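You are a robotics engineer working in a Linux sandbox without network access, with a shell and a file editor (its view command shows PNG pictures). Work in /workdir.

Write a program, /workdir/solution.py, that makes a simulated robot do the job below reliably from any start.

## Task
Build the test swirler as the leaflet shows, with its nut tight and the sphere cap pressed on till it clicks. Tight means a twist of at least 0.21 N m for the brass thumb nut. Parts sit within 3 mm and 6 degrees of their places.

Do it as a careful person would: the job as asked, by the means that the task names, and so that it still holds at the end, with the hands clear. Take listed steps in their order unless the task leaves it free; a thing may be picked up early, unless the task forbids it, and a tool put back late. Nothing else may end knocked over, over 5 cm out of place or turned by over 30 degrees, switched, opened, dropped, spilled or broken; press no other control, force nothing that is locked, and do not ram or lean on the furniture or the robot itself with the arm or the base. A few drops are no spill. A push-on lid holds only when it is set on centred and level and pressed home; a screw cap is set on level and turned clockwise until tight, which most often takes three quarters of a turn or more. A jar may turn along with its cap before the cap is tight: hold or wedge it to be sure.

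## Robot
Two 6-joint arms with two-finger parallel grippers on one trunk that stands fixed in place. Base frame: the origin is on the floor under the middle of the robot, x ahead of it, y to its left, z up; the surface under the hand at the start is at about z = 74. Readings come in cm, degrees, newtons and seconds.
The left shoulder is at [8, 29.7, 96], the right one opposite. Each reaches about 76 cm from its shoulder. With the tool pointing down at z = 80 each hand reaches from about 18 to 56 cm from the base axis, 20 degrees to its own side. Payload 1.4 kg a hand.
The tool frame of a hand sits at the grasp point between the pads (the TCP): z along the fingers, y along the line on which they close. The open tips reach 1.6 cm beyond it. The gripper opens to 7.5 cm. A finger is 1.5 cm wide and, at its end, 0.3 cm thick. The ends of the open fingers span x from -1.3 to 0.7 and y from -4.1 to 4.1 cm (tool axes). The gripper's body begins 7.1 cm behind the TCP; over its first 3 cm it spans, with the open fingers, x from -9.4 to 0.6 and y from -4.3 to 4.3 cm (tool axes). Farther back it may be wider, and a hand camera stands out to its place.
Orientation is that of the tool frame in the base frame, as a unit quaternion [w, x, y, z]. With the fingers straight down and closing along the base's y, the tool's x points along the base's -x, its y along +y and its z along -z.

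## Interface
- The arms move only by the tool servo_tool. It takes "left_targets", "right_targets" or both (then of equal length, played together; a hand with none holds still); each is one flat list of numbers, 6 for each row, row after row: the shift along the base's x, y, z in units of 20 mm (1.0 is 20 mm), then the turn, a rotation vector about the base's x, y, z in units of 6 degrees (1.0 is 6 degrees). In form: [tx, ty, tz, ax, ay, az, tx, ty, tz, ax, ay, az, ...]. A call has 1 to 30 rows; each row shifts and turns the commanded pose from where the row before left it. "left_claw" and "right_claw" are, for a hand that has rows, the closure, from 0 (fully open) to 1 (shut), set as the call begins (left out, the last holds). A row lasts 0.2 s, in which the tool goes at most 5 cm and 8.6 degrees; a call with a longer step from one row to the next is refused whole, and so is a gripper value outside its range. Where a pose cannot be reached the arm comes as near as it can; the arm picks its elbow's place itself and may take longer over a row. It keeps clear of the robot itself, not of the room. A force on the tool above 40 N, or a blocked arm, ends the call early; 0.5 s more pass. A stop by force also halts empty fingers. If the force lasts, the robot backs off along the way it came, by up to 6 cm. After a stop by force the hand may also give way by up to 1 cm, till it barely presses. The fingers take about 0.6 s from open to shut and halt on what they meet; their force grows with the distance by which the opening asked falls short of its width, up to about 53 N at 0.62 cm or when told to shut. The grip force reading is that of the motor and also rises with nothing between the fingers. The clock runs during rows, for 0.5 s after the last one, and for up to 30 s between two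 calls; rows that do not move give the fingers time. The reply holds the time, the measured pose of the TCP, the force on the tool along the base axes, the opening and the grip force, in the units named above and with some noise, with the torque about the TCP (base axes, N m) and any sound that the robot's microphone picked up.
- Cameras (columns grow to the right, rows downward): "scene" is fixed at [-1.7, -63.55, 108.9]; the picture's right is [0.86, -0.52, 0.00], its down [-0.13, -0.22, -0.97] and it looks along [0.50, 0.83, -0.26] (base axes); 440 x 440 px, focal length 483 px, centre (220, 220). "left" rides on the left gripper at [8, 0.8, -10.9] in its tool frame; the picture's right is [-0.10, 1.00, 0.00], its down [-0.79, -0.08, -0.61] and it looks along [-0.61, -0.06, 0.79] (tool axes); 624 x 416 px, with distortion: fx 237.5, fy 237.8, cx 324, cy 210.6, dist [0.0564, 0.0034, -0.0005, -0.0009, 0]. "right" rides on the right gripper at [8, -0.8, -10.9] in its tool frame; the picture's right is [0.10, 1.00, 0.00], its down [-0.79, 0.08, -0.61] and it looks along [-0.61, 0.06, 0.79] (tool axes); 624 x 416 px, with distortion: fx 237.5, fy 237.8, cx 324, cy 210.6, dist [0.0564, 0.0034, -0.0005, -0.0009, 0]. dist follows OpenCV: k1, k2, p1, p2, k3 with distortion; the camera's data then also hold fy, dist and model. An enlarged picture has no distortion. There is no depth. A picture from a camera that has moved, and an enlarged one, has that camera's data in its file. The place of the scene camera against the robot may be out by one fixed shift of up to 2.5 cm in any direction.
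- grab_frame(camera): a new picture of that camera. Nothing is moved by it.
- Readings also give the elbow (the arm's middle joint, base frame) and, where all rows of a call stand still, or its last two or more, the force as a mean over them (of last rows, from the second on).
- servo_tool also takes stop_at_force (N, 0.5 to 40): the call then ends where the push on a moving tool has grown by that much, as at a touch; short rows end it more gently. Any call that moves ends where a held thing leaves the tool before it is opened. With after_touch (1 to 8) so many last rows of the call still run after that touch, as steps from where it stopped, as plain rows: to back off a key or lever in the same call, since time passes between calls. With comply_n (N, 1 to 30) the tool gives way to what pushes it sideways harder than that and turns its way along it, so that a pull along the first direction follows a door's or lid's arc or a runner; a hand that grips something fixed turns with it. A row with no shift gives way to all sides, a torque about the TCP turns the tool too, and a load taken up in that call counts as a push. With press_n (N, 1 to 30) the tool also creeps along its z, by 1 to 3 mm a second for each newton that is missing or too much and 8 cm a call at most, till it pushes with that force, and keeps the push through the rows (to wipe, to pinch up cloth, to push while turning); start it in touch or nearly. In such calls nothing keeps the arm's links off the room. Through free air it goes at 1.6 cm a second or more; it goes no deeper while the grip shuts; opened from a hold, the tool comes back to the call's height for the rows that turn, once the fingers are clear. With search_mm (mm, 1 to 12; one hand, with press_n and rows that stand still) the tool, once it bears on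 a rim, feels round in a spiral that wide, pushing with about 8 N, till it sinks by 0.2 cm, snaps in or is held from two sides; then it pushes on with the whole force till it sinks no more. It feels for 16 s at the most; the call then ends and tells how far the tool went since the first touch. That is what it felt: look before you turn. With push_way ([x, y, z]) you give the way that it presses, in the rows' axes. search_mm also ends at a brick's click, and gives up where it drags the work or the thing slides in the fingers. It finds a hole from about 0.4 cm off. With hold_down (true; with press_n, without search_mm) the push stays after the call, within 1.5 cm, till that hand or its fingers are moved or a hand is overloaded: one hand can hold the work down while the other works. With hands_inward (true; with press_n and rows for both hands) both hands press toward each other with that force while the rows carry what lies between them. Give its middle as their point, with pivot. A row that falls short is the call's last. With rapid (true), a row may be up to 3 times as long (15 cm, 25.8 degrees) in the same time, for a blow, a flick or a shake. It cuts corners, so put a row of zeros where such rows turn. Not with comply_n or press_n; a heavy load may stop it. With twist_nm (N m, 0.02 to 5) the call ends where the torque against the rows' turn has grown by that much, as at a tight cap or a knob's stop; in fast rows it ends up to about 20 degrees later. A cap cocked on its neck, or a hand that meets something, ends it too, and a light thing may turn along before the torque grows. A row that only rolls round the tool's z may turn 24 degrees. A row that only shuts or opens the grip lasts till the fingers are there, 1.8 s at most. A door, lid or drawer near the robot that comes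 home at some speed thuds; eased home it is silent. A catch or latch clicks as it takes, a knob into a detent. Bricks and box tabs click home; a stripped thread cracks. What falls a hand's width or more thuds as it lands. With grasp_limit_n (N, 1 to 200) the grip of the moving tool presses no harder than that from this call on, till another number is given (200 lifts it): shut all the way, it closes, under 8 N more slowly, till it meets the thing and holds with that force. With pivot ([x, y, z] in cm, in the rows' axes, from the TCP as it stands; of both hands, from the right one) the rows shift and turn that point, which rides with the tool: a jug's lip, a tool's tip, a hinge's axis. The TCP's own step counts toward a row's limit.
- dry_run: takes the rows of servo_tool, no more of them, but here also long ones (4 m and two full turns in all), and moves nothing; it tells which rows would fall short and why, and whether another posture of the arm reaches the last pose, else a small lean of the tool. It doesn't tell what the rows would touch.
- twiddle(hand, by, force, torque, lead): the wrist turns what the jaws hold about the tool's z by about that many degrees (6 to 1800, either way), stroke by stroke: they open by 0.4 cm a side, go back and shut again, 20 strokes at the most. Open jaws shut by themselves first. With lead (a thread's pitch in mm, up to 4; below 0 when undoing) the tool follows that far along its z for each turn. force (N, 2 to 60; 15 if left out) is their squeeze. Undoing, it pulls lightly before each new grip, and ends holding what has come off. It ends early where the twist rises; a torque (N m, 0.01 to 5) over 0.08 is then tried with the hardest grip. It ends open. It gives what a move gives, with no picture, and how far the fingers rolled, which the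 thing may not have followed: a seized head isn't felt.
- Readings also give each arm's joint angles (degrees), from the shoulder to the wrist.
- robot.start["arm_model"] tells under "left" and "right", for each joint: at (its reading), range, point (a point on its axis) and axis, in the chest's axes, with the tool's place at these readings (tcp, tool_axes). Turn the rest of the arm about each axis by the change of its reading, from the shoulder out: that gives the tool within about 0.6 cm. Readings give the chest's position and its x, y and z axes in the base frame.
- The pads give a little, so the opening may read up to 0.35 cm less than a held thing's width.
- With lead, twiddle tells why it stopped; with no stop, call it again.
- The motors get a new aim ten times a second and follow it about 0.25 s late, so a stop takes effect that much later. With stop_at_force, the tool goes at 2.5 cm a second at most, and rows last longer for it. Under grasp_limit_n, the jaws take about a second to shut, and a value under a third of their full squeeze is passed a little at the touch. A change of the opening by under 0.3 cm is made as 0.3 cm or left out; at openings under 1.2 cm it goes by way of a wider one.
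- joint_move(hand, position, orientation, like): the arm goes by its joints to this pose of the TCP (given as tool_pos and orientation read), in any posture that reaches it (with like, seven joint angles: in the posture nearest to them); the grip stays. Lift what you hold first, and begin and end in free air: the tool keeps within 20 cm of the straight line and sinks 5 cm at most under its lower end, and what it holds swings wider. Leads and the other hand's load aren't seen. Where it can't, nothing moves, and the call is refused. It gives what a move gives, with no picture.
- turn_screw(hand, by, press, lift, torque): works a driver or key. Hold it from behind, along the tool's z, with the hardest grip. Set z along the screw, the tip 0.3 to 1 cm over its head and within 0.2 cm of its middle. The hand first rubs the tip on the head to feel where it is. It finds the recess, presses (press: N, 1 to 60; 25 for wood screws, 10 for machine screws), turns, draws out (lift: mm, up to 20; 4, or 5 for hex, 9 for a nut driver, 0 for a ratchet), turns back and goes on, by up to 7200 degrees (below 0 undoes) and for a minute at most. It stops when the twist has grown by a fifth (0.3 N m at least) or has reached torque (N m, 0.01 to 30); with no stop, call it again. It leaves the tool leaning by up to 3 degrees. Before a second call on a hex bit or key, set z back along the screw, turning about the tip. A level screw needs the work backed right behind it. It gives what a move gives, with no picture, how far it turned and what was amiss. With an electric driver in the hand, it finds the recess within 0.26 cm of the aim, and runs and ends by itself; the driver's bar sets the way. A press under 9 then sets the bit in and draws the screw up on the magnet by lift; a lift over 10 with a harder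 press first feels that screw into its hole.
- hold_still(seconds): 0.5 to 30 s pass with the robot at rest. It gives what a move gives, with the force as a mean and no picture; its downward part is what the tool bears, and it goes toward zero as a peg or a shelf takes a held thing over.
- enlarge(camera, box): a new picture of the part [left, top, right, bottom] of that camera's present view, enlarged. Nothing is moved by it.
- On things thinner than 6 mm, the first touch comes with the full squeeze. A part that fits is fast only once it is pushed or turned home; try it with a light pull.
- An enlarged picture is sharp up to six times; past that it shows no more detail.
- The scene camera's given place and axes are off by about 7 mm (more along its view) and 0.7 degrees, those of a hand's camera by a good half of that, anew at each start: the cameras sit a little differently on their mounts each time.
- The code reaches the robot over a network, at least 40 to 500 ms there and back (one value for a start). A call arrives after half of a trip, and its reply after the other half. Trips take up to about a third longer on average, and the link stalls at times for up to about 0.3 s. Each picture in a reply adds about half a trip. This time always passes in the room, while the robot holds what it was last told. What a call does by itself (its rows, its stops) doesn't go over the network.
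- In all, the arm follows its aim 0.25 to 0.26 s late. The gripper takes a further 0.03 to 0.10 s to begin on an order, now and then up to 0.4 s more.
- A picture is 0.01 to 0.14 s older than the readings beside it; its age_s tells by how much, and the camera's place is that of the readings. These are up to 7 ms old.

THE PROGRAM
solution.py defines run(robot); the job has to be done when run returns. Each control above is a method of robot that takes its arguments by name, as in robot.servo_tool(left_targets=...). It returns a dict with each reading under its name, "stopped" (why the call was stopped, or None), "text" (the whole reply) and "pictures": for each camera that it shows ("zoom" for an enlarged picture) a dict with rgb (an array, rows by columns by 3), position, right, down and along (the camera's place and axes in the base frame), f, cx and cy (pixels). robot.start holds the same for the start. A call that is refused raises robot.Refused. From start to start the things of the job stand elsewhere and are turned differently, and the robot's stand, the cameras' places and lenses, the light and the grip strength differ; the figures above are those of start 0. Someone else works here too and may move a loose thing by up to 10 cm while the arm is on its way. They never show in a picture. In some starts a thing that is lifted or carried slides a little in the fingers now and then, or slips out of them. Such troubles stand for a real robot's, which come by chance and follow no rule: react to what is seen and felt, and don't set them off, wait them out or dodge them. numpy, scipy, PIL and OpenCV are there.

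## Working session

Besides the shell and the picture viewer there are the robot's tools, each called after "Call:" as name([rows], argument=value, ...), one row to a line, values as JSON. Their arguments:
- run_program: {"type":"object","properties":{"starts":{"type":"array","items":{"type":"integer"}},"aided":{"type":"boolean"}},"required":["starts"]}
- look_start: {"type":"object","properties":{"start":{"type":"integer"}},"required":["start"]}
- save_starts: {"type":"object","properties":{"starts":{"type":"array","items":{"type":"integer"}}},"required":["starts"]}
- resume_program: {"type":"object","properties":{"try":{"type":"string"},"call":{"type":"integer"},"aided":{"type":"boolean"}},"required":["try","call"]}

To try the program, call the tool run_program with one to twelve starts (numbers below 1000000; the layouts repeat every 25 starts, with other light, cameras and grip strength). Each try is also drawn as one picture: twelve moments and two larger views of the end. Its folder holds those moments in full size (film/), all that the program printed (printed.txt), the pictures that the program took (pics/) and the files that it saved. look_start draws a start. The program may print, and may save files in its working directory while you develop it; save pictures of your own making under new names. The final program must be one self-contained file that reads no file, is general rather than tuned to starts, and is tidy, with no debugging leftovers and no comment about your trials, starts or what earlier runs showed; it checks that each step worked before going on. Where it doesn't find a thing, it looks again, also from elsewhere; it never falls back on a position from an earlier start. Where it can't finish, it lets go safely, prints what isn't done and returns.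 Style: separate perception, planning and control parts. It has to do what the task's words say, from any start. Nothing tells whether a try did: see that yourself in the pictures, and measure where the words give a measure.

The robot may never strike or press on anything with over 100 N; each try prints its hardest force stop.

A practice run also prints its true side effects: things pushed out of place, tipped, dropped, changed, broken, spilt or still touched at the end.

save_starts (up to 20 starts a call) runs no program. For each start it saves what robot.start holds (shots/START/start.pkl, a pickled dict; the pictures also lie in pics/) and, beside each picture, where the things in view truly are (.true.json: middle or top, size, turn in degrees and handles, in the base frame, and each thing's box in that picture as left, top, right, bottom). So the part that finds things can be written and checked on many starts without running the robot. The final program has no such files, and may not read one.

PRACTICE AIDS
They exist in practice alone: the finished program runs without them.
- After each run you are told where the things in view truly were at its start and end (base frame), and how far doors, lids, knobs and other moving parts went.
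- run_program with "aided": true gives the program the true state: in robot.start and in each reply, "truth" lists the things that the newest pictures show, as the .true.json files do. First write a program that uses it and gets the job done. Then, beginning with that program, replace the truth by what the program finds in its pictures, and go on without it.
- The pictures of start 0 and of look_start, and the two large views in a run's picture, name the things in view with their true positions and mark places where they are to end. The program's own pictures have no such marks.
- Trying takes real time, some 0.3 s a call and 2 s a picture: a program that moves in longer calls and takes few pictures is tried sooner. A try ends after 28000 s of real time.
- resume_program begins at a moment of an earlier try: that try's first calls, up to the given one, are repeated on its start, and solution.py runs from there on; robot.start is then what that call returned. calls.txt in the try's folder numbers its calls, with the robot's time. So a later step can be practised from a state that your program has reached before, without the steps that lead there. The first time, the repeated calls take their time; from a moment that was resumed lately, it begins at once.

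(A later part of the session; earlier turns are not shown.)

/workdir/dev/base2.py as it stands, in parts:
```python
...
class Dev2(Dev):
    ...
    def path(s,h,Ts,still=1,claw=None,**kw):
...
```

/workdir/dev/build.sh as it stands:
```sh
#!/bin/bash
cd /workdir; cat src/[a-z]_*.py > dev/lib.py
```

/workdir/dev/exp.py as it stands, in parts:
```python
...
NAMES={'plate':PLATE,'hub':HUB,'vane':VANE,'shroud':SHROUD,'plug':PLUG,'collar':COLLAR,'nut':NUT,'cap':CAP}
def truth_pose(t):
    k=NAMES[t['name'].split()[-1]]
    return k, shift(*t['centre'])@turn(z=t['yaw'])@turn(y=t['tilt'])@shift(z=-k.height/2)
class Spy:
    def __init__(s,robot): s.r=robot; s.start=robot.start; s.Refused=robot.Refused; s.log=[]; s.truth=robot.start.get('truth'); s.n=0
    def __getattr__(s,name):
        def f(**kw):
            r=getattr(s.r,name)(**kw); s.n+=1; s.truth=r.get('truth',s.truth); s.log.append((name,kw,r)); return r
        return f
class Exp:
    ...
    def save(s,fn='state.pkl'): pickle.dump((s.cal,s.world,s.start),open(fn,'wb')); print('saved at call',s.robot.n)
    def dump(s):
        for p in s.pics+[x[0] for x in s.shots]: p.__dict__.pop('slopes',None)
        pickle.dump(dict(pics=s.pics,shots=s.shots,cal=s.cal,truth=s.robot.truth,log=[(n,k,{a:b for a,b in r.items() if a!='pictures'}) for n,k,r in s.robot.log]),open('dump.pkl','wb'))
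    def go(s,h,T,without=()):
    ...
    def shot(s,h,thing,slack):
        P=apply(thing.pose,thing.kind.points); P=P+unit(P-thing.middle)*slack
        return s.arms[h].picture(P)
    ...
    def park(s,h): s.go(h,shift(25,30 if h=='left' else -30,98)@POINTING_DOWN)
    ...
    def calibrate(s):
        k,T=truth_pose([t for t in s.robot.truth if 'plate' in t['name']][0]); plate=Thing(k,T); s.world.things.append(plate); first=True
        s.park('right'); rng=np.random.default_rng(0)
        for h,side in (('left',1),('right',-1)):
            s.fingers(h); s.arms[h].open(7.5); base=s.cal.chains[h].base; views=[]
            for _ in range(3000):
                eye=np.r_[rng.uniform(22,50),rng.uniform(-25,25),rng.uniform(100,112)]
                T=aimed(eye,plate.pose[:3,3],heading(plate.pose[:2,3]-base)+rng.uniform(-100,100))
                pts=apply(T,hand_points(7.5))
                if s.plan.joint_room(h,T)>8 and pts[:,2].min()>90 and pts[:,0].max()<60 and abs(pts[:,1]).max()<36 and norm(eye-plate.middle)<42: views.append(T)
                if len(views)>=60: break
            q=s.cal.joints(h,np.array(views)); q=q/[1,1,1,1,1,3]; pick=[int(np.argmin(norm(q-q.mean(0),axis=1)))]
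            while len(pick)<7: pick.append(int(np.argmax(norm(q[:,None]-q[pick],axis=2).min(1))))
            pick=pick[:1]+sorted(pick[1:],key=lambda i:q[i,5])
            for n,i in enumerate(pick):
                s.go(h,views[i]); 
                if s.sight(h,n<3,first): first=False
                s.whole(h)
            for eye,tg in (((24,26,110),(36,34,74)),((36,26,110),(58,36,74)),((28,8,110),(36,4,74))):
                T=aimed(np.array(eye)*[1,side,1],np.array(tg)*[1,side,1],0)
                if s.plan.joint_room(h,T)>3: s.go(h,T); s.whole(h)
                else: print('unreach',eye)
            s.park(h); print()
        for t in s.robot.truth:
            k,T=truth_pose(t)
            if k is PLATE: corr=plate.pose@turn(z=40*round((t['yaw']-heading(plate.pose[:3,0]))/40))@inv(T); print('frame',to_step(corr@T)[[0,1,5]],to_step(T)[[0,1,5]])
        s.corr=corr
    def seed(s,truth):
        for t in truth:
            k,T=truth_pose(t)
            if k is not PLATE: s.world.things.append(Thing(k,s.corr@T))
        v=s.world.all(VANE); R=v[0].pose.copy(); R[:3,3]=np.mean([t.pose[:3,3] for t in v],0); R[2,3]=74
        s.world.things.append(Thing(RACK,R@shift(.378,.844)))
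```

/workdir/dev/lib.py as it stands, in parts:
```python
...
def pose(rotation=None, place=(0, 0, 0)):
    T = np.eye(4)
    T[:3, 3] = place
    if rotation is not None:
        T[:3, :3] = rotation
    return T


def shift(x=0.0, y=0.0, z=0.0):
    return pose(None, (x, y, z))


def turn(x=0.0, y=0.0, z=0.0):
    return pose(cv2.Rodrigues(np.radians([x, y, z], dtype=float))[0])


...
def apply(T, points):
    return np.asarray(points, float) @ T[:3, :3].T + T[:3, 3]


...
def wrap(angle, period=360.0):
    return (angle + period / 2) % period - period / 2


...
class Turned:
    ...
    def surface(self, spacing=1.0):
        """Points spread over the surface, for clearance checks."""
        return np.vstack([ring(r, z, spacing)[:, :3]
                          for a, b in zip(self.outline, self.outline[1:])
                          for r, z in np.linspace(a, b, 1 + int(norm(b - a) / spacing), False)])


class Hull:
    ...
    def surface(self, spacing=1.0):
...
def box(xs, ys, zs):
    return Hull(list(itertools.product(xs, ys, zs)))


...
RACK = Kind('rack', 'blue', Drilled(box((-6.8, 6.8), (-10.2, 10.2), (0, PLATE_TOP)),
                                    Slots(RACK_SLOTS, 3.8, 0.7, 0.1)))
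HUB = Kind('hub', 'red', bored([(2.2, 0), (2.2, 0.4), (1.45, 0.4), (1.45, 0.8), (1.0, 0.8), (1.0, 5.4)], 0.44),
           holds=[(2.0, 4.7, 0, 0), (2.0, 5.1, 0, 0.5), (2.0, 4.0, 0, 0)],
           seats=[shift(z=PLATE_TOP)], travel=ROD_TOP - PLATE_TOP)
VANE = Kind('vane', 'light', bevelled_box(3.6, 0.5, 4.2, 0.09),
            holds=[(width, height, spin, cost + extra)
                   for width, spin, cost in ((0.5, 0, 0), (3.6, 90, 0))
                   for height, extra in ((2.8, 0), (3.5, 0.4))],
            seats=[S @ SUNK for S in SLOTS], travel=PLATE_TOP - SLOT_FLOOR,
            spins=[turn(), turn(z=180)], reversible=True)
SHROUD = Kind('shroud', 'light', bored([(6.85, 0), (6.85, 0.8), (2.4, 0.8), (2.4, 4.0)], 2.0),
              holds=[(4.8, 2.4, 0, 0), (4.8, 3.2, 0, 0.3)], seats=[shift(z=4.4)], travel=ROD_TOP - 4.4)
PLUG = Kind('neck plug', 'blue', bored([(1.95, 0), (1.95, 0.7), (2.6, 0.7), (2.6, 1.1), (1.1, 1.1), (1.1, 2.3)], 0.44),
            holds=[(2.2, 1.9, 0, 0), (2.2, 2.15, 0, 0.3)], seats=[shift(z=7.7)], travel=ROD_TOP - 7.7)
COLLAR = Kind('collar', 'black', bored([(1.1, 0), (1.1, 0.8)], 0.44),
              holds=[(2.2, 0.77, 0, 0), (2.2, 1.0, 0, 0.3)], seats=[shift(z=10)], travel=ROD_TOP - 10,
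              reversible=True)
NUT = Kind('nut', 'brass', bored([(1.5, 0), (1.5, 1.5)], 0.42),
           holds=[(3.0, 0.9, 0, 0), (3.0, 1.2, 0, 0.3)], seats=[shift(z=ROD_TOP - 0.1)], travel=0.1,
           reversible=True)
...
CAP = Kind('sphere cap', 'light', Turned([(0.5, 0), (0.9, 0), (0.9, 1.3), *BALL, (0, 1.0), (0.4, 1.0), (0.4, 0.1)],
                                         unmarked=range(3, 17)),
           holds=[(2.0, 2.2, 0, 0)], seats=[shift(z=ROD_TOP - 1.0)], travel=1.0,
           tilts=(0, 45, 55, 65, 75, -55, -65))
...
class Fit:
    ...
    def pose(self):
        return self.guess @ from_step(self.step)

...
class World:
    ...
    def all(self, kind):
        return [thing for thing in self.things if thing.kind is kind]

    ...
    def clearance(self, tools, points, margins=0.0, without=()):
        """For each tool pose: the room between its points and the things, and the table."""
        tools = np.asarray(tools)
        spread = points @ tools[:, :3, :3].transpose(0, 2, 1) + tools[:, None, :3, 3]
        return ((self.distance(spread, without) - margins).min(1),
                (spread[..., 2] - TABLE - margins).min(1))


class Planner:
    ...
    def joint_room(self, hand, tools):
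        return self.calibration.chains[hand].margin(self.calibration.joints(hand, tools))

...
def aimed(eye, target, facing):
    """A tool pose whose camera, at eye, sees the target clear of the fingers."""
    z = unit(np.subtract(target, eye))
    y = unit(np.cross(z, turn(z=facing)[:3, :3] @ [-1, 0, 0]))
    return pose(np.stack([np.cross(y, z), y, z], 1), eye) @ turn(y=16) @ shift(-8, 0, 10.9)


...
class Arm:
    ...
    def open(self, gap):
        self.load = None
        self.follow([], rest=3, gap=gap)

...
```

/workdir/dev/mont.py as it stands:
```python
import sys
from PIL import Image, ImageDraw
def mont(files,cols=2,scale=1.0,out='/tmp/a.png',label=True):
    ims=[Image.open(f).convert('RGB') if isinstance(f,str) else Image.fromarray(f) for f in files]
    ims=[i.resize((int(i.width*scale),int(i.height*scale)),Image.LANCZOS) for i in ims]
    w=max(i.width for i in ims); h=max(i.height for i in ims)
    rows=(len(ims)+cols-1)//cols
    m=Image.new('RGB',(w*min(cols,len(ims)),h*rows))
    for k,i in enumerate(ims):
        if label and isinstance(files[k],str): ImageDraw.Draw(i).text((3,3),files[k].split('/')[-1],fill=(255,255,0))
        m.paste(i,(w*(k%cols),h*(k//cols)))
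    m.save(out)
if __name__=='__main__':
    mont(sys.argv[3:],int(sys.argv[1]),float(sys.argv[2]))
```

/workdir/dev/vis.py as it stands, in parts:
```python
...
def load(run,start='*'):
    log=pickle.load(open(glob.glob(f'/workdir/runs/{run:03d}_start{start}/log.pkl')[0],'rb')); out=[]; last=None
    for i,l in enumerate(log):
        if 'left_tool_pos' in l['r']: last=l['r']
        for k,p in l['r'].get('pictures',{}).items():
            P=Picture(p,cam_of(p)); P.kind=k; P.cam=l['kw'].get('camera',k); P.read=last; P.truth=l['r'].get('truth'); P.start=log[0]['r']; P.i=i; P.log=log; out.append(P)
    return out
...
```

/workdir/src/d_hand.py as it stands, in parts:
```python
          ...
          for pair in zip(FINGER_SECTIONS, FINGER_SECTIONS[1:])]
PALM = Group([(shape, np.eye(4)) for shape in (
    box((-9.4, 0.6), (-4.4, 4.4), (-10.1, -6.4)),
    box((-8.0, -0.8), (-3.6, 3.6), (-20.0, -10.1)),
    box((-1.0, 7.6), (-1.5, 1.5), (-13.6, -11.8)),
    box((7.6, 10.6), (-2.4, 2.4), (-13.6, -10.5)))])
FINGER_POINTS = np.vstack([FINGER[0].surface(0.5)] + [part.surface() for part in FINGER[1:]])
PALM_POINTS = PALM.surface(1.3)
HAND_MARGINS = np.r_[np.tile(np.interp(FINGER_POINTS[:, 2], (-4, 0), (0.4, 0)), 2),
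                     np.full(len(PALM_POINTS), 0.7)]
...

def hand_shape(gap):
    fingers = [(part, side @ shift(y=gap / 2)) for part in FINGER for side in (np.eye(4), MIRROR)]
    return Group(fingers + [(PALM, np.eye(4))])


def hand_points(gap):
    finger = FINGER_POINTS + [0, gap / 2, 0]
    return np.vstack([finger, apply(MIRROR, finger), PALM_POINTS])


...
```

Call:
run_program(starts=[0,7,9], aided=true)

```text
start 0: the program crashed; ended at 116 s after 69 calls; force stops 0; side effects: none; picture: runs/007_start0/film.png
truly, at the start (base frame, cm): swirler back plate middle [44.6, 13.3, 80.8], turned -177.0 degrees; swirler vane middle [39.5, 41.4, 76.5], turned -112.0 degrees; swirler vane middle [36.9, 35.1, 76.5], turned -112.0 degrees; swirler vane middle [43.0, 40.0, 76.5], turned -112.0 degrees; swirler vane middle [40.5, 33.7, 76.5], turned -112.0 degrees; swirler vane middle [46.6, 38.5, 76.5], turned -112.0 degrees; swirler vane middle [44.0, 32.2, 76.5], turned -112.0 degrees; swirler vane middle [50.1, 37.1, 76.5], turned -112.0 degrees; swirler vane middle [47.5, 30.8, 76.5], turned -112.0 degrees; swirler vane middle [53.6, 35.7, 76.5], turned -112.0 degrees; swirler hub middle [61.7, 17.5, 76.7], turned 96.0 degrees; swirler shroud middle [49.9, -5.6, 76.0], turned 76.0 degrees; neck plug middle [34.0, -13.4, 75.1], turned 98.0 degrees; clamp collar middle [49.4, -26.6, 74.4], turned 89.0 degrees; brass thumb nut middle [31.2, 6.3, 74.7], turned -164.0 degrees; sphere cap middle [37.8, -0.4, 75.0], turned 42.0 degrees
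truly, at the end (base frame, cm): swirler back plate middle [44.6, 13.3, 80.8], turned -177.0 degrees; swirler vane middle [43.0, 40.0, 76.5], turned -112.0 degrees; swirler vane middle [46.6, 38.5, 76.5], turned -112.0 degrees; swirler vane middle [44.0, 32.2, 76.5], turned -112.0 degrees; swirler vane middle [50.1, 37.1, 76.5], turned -112.0 degrees; swirler vane middle [47.5, 30.8, 76.5], turned -112.0 degrees; swirler vane middle [53.6, 35.7, 76.5], turned -112.0 degrees; swirler hub middle [61.7, 17.5, 76.7], turned 96.0 degrees; swirler shroud middle [49.9, -5.6, 76.0], turned 76.0 degrees; neck plug middle [34.0, -13.4, 75.1], turned 98.0 degrees; clamp collar middle [49.4, -26.6, 74.4], turned 89.0 degrees; brass thumb nut middle [31.2, 6.3, 74.7], turned -164.0 degrees; sphere cap middle [37.8, -0.4, 75.0], turned 42.0 degrees; rest button middle [39.1, -33.5, 76.3], turned -90.0 degrees; locating dowel middle [39.1, -38.5, 77.2], turned -90.0 degrees; short sphere post middle [44.3, -33.5, 77.7], turned -90.0 degrees
left fingers 0.91 True 3; left fingers 0.77 True 0; 0.69/0 0.73/9 0.72/1 0.72/19 0.75/5 0.74/6 0.76/3 unreach (28, 8, 110)

right fingers 0.93 True 2; right fingers 0.83 True 0; weak 0.00; weak 0.00; weak 0.00; weak 0.00; weak 0.00; weak 0.00; weak 0.00; weak 0.00; weak 0.00; weak 0.00; weak 0.00; 
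frame [  45.43   13.12 -176.73] [  44.6   13.3 -177. ]
20
Traceback (most recent call last):
  File "solution.py", line 9, in run
    print(len(seen)); e.seed(seen.values()); e.save(); e.dump()
                      ~~~~~~^^^^^^^^^^^^^^^
  File "/workdir/dev/exp.py", line 88, in seed
    k,T=truth_pose(t)
        ~~~~~~~~~~^^^
  File "/workdir/dev/exp.py", line 6, in truth_pose
    k=NAMES[t['name'].split()[-1]]
      ~~~~~^^^^^^^^^^^^^^^^^^^^^^^
KeyError: 'holder'

start 7: the program ran to its end; ended at 94 s after 75 calls; force stops 0; side effects: none; picture: runs/007_start7/film.png
truly, at the start (base frame, cm): swirler back plate middle [48.4, 5.0, 80.8], turned -78.0 degrees; swirler vane middle [38.0, 28.4, 76.5], turned -97.0 degrees; swirler vane middle [37.2, 21.6, 76.5], turned -97.0 degrees; swirler vane middle [41.8, 27.9, 76.5], turned -97.0 degrees; swirler vane middle [41.0, 21.1, 76.5], turned -97.0 degrees; swirler vane middle [45.6, 27.4, 76.5], turned -97.0 degrees; swirler vane middle [44.8, 20.7, 76.5], turned -97.0 degrees; swirler vane middle [49.4, 27.0, 76.5], turned -97.0 degrees; swirler vane middle [48.5, 20.2, 76.5], turned -97.0 degrees; swirler vane middle [53.1, 26.5, 76.5], turned -97.0 degrees; swirler hub middle [64.9, 36.5, 76.7], turned 45.0 degrees; swirler shroud middle [48.3, -12.9, 76.0], turned 6.0 degrees; neck plug middle [70.3, 23.8, 75.1], turned -174.0 degrees; clamp collar middle [36.8, -2.3, 74.4], turned 139.0 degrees; brass thumb nut middle [40.5, -24.0, 74.7], turned 31.0 degrees; sphere cap middle [46.4, -25.2, 75.0], turned -175.0 degrees
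truly, at the end (base frame, cm): swirler back plate middle [48.4, 5.0, 80.8], turned -78.0 degrees; swirler vane middle [38.0, 28.4, 76.5], turned -97.0 degrees; swirler vane middle [37.2, 21.6, 76.5], turned -97.0 degrees; swirler vane middle [41.8, 27.9, 76.5], turned -97.0 degrees; swirler vane middle [41.0, 21.1, 76.5], turned -97.0 degrees; swirler vane middle [45.6, 27.4, 76.5], turned -97.0 degrees; swirler vane middle [44.8, 20.7, 76.5], turned -97.0 degrees; swirler vane middle [49.4, 27.0, 76.5], turned -97.0 degrees; swirler vane middle [48.5, 20.2, 76.5], turned -97.0 degrees; swirler vane middle [53.1, 26.5, 76.5], turned -97.0 degrees; swirler hub middle [64.9, 36.5, 76.7], turned 45.0 degrees; swirler shroud middle [48.3, -12.9, 76.0], turned 6.0 degrees; neck plug middle [70.3, 23.8, 75.1], turned -174.0 degrees; clamp collar middle [36.8, -2.3, 74.4], turned 139.0 degrees; brass thumb nut middle [40.5, -24.0, 74.7], turned 31.0 degrees; sphere cap middle [46.4, -25.2, 75.0], turned -175.0 degrees
left fingers 0.87 True 1; left fingers 0.83 True 0; weak 0.00; weak 0.00; weak 0.00; weak 0.00; weak 0.00; weak 0.00; weak 0.00; weak 0.00; weak 0.00; weak 0.00; weak 0.00; 
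right fingers 0.54 True 1; right fingers 0.69 True 9; weak 0.00; weak 0.00; weak 0.00; weak 0.00; weak 0.00; weak 0.00; weak 0.00; weak 0.00; weak 0.00; weak 0.00; weak 0.00; 
frame [ 48.4   5.  -78. ] [ 48.4   5.  -78. ]
16
saved at call 75

start 9: the program ran to its end; ended at 85 s after 75 calls; force stops 0; side effects: none; picture: runs/007_start9/film.png
truly, at the start (base frame, cm): swirler back plate middle [62.5, 8.6, 80.8], turned -2.0 degrees; swirler vane middle [49.1, 32.9, 76.5], turned -104.0 degrees; swirler vane middle [47.4, 26.3, 76.5], turned -104.0 degrees; swirler vane middle [52.7, 32.0, 76.5], turned -104.0 degrees; swirler vane middle [51.1, 25.4, 76.5], turned -104.0 degrees; swirler vane middle [56.4, 31.1, 76.5], turned -104.0 degrees; swirler vane middle [54.8, 24.5, 76.5], turned -104.0 degrees; swirler vane middle [60.1, 30.2, 76.5], turned -104.0 degrees; swirler vane middle [58.5, 23.6, 76.5], turned -104.0 degrees; swirler vane middle [63.8, 29.3, 76.5], turned -104.0 degrees; swirler hub middle [50.2, 12.2, 76.7], turned 122.0 degrees; swirler shroud middle [54.5, -22.9, 76.0], turned -97.0 degrees; neck plug middle [37.9, 8.6, 75.1], turned -127.0 degrees; clamp collar middle [41.4, -8.0, 74.4], turned -151.0 degrees; brass thumb nut middle [47.8, -11.1, 74.7], turned -103.0 degrees; sphere cap middle [39.4, -20.1, 75.0], turned -55.0 degrees
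truly, at the end (base frame, cm): swirler back plate middle [62.5, 8.6, 80.8], turned -2.0 degrees; swirler vane middle [49.1, 32.9, 76.5], turned -104.0 degrees; swirler vane middle [47.4, 26.3, 76.5], turned -104.0 degrees; swirler vane middle [52.7, 32.0, 76.5], turned -104.0 degrees; swirler vane middle [51.1, 25.4, 76.5], turned -104.0 degrees; swirler vane middle [56.4, 31.1, 76.5], turned -104.0 degrees; swirler vane middle [54.8, 24.5, 76.5], turned -104.0 degrees; swirler vane middle [60.1, 30.2, 76.5], turned -104.0 degrees; swirler vane middle [58.5, 23.6, 76.5], turned -104.0 degrees; swirler vane middle [63.8, 29.3, 76.5], turned -104.0 degrees; swirler hub middle [50.2, 12.2, 76.7], turned 122.0 degrees; swirler shroud middle [54.5, -22.9, 76.0], turned -97.0 degrees; neck plug middle [37.9, 8.6, 75.1], turned -127.0 degrees; clamp collar middle [41.4, -8.0, 74.4], turned -151.0 degrees; brass thumb nut middle [47.8, -11.1, 74.7], turned -103.0 degrees; sphere cap middle [39.4, -20.1, 75.0], turned -55.0 degrees
left fingers 0.93 True 1; left fingers 0.82 True 0; weak 0.00; weak 0.00; weak 0.00; weak 0.00; weak 0.00; weak 0.00; weak 0.00; weak 0.00; weak 0.00; weak 0.00; weak 0.00; 
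right fingers 0.93 True 1; right fingers 0.89 True 1; weak 0.00; weak 0.00; weak 0.00; weak 0.00; weak 0.00; weak 0.00; weak 0.00; weak 0.00; weak 0.00; weak 0.00; weak 0.00; 
frame [62.5  8.6 -2. ] [62.5  8.6 -2. ]
16
saved at call 75
```

```bash
cd /workdir; head -30 runs/007_start9/calls.txt | cut -c1-200; python3 dev/mont.py 4 0.45 $(ls runs/007_start9/pics/*.png | sed -n 4,15p)
```

```text
1 3.4 s servo_tool
2 4.7 s servo_tool
3 4.8 s enlarge
4 6.3 s servo_tool
5 6.3 s enlarge
6 8.0 s servo_tool
7 10.7 s servo_tool
8 10.7 s enlarge
9 11.0 s grab_frame
10 14.8 s servo_tool
11 14.8 s enlarge
12 15.1 s grab_frame
13 16.5 s servo_tool
14 16.6 s enlarge
15 16.9 s grab_frame
16 19.9 s servo_tool
17 19.9 s enlarge
18 20.1 s enlarge
19 20.3 s grab_frame
20 24.1 s servo_tool
21 24.2 s enlarge
22 24.4 s enlarge
23 24.6 s grab_frame
24 27.0 s servo_tool
25 27.1 s enlarge
26 27.2 s enlarge
27 27.5 s grab_frame
28 30.1 s servo_tool
29 30.1 s enlarge
30 30.2 s enlarge
```

View /tmp/a.png

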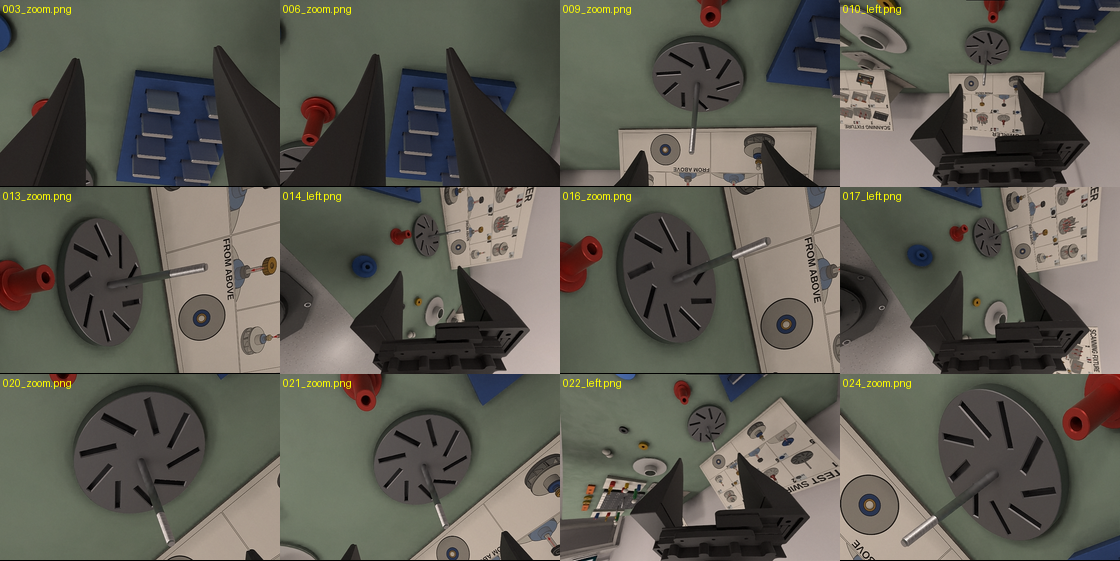

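```bash
cd /workdir; python3 - <<'E'
s=open('src/d_hand.py').read()
old=s[s.index("PALM = Group"):s.index("FINGER_POINTS")]
new='''PALM = box((-9.4, 0.6), (-4.4, 4.4), (-10.1, -6.4))
WRIST_AND_CAMERA = (box((-8.0, -0.8), (-3.6, 3.6), (-20.0, -10.1)),
                    box((-1.0, 7.6), (-1.5, 1.5), (-13.6, -11.8)),
                    box((7.6, 10.6), (-2.4, 2.4), (-13.6, -10.5)))
'''
s=s.replace(old,new).replace("PALM_POINTS = PALM.surface(1.3)","PALM_POINTS = np.vstack([part.surface(1.3) for part in (PALM, *WRIST_AND_CAMERA)])")
s=s.replace('''def hand_shape(gap):
''','''def hand_shape(gap):
    """The parts of the hand that stand in its own camera's view."""
''')
open('src/d_hand.py','w').write(s)
s=open('dev/exp.py').read()
s=s.replace("k=NAMES[t['name'].split()[-1]]","k=NAMES[t['name'].split()[-1]]").replace("        for t in s.robot.truth:\n            k,T=truth_pose(t)\n","        for t in ours(s.robot.truth):\n            k,T=truth_pose(t)\n").replace("for t in truth:\n            k,T","for t in ours(truth):\n            k,T")
s=s.replace("class Spy","def ours(ts): return [t for t in ts if t['name'] in ('brass thumb nut', 'clamp collar', 'neck plug', 'sphere cap', 'swirler back plate', 'swirler hub', 'swirler shroud', 'swirler vane')]\nclass Spy")
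s=s.replace("if 'plate' in t['name']","if 'back plate' in t['name']").replace("((28,8,110),(36,4,74))","((24,14,108),(36,4,74))")
open('dev/exp.py','w').write(s)
E
bash dev/build.sh
cat > solution.py <<'E'
import sys; sys.path.insert(0,'/workdir/dev')
from exp import *
def run(robot):
    e=Exp(robot); e.calibrate()
    seen={}
    for t in robot.start['truth']+[t for p in e.pics for t in p.truth]:
        if t['name']!='swirler vane': seen[t['name']]=t
        else: seen[tuple(np.round(t['centre'],0))]=t
    print(len(seen)); e.seed(seen.values()); e.save()
    # close-ups for measuring
    for k in (NUT,CAP,HUB,SHROUD,PLUG,COLLAR,VANE,RACK):
        t=e.world.all(k)[0]; h='left' if t.pose[1,3]>0 else 'right'; n=0; rng=np.random.default_rng(1); got=[]
        for _ in range(3000):
            d=k.reach*1.4+14; az=rng.uniform(0,360); el=[65,40,40,30][n]+rng.uniform(-6,6)
            eye=t.middle+d*np.array([np.cos(np.radians(az))*np.cos(np.radians(el)),np.sin(np.radians(az))*np.cos(np.radians(el)),np.sin(np.radians(el))])
            T=aimed(eye,t.middle,az+180+rng.uniform(-100,100))@shift(8,0,-10.9)@turn(y=rng.uniform(-8,8))@shift(-8,0,10.9); pts=apply(T,hand_points(7.5))
            if any(abs(wrap(az-g))<35 for g in got[1:]): continue
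            if e.plan.joint_room(h,T)>6 and pts[:,2].min()>77 and pts[:,0].max()<65 and pts[:,1].max()<42 and pts[:,1].min()>-30 and pts[:,0].min()>16 and e.world.clearance([T],hand_points(7.5),HAND_MARGINS)[0][0]>2:
                if e.go(h,T): e.shots.append((e.shot(h,t,.7),k.name,t.pose,e.arms[h].tool)); got.append(az); n+=1
                if n==4: break
        print(k.name,n,end='; '); e.park(h)
    e.dump()
E
```

```text
(no output)
```

Call:
run_program(starts=[8,10], aided=true)

```text
start 8: the program ran to its end; ended at 253 s after 139 calls; force stops 0; side effects: none; picture: runs/008_start8/film.png
truly, at the start (base frame, cm): swirler back plate middle [49.9, 7.2, 80.8], turned 87.0 degrees; swirler vane middle [45.6, 31.1, 76.5], turned -95.0 degrees; swirler vane middle [45.1, 24.3, 76.5], turned -95.0 degrees; swirler vane middle [49.4, 30.8, 76.5], turned -95.0 degrees; swirler vane middle [48.9, 24.0, 76.5], turned -95.0 degrees; swirler vane middle [53.2, 30.5, 76.5], turned -95.0 degrees; swirler vane middle [52.6, 23.7, 76.5], turned -95.0 degrees; swirler vane middle [57.0, 30.1, 76.5], turned -95.0 degrees; swirler vane middle [56.4, 23.4, 76.5], turned -95.0 degrees; swirler vane middle [60.8, 29.8, 76.5], turned -95.0 degrees; swirler hub middle [37.9, 31.3, 76.7], turned 37.0 degrees; swirler shroud middle [39.3, -15.8, 76.0], turned 36.0 degrees; neck plug middle [32.6, 17.8, 75.1], turned 135.0 degrees; clamp collar middle [53.3, -9.5, 74.4], turned 34.0 degrees; brass thumb nut middle [31.1, 7.1, 74.7], turned -154.0 degrees; sphere cap middle [37.2, 2.4, 75.0], turned 76.0 degrees
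truly, at the end (base frame, cm): swirler back plate middle [49.9, 7.2, 80.8], turned 87.0 degrees; swirler vane middle [45.6, 31.1, 76.5], turned -95.0 degrees; swirler vane middle [45.1, 24.3, 76.5], turned -95.0 degrees; swirler vane middle [49.4, 30.8, 76.5], turned -95.0 degrees; swirler vane middle [48.9, 24.0, 76.5], turned -95.0 degrees; swirler vane middle [53.2, 30.5, 76.5], turned -95.0 degrees; swirler vane middle [52.6, 23.7, 76.5], turned -95.0 degrees; swirler vane middle [57.0, 30.1, 76.5], turned -95.0 degrees; swirler vane middle [56.4, 23.4, 76.5], turned -95.0 degrees; swirler vane middle [60.8, 29.8, 76.5], turned -95.0 degrees; swirler hub middle [37.9, 31.3, 76.7], turned 37.0 degrees; swirler shroud middle [39.3, -15.8, 76.0], turned 36.0 degrees; neck plug middle [32.6, 17.8, 75.1], turned 135.0 degrees; clamp collar middle [53.3, -9.5, 74.4], turned 34.0 degrees; brass thumb nut middle [31.1, 7.1, 74.7], turned -154.0 degrees; sphere cap middle [37.2, 2.4, 75.0], turned 76.0 degrees
left fingers 0.89 True 5; left fingers 0.88 True 2; 0.75/0 0.71/3 0.79/9 0.81/10 0.81/8 0.80/4 0.79/8 
right fingers 0.91 True 1; right fingers 0.87 True 2; 0.80/6 0.84/5 0.83/13 0.86/6 0.84/29 0.81/5 0.84/12 
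frame [49.96  6.01 85.15] [49.9  7.2 87. ]
16
saved at call 67
nut 4; sphere cap 4; hub 4; shroud 4; no route
neck plug 4; collar 4; vane 4; rack 4;

start 10: the program ran to its end; ended at 298 s after 138 calls; force stops 0; side effects: none; picture: runs/008_start10/film.png
truly, at the start (base frame, cm): swirler back plate middle [60.7, 12.6, 80.8], turned -9.0 degrees; swirler vane middle [46.9, 34.1, 76.5], turned -88.0 degrees; swirler vane middle [47.1, 27.3, 76.5], turned -88.0 degrees; swirler vane middle [50.7, 34.2, 76.5], turned -88.0 degrees; swirler vane middle [50.9, 27.4, 76.5], turned -88.0 degrees; swirler vane middle [54.5, 34.3, 76.5], turned -88.0 degrees; swirler vane middle [54.7, 27.5, 76.5], turned -88.0 degrees; swirler vane middle [58.3, 34.4, 76.5], turned -88.0 degrees; swirler vane middle [58.5, 27.6, 76.5], turned -88.0 degrees; swirler vane middle [62.1, 34.5, 76.5], turned -88.0 degrees; swirler hub middle [38.7, 26.2, 76.7], turned -31.0 degrees; swirler shroud middle [52.7, -5.9, 76.0], turned 3.0 degrees; neck plug middle [34.5, 13.5, 75.1], turned 5.0 degrees; clamp collar middle [34.5, -3.5, 74.4], turned 68.0 degrees; brass thumb nut middle [41.3, 5.1, 74.7], turned 64.0 degrees; sphere cap middle [45.8, 12.0, 75.0], turned 100.0 degrees
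truly, at the end (base frame, cm): swirler back plate middle [60.7, 12.6, 80.8], turned -9.0 degrees; swirler vane middle [46.9, 34.1, 76.5], turned -88.0 degrees; swirler vane middle [47.1, 27.3, 76.5], turned -88.0 degrees; swirler vane middle [50.7, 34.2, 76.5], turned -88.0 degrees; swirler vane middle [50.9, 27.4, 76.5], turned -88.0 degrees; swirler vane middle [54.5, 34.3, 76.5], turned -88.0 degrees; swirler vane middle [54.7, 27.5, 76.5], turned -88.0 degrees; swirler vane middle [58.3, 34.4, 76.5], turned -88.0 degrees; swirler vane middle [58.5, 27.6, 76.5], turned -88.0 degrees; swirler vane middle [62.1, 34.5, 76.5], turned -88.0 degrees; swirler hub middle [38.7, 26.2, 76.7], turned -31.0 degrees; swirler shroud middle [52.7, -5.9, 76.0], turned 3.0 degrees; neck plug middle [34.5, 13.5, 75.1], turned 5.0 degrees; clamp collar middle [34.5, -3.5, 74.4], turned 68.0 degrees; brass thumb nut middle [41.3, 5.1, 74.7], turned 64.0 degrees; sphere cap middle [45.8, 12.0, 75.0], turned 100.0 degrees
left fingers 0.94 True 1; left fingers 0.82 True 0; 0.79/1 0.72/5 0.81/7 0.81/4 0.80/6 0.85/2 0.83/3 
right fingers 0.94 True 2; right fingers 0.85 True 0; 0.67/0 0.69/8 0.70/17 0.64/16 0.70/16 0.70/9 0.68/17 
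frame [61.25 13.14 -8.39] [60.7 12.6 -9. ]
16
saved at call 67
nut 4; sphere cap 4; hub 4; shroud 4; neck plug 4; collar 4; vane 4; rack 3;
```

```bash
cd /workdir
cat > /tmp/m1.py <<'E'
import sys; sys.path.insert(0,'/workdir/dev')
from vis import *
D=[pickle.load(open(f'/workdir/runs/008_start{s}/dump.pkl','rb')) for s in (8,10)]
K={k.name:k for k in (NUT,CAP,HUB,SHROUD,PLUG,COLLAR,VANE,RACK)}
if __name__=='__main__':
    ims=[]
    for n in sys.argv[1:]:
        for d in D:
            ims+=[np.clip(s[0].rgb*1.5,0,255).astype(np.uint8)[:,90:-90] for s in d['shots'] if s[1].endswith(n)][1:3]
    mont(ims,4,1.0)
E
python3 /tmp/m1.py nut cap plug shroud
```

```text
(no output)
```

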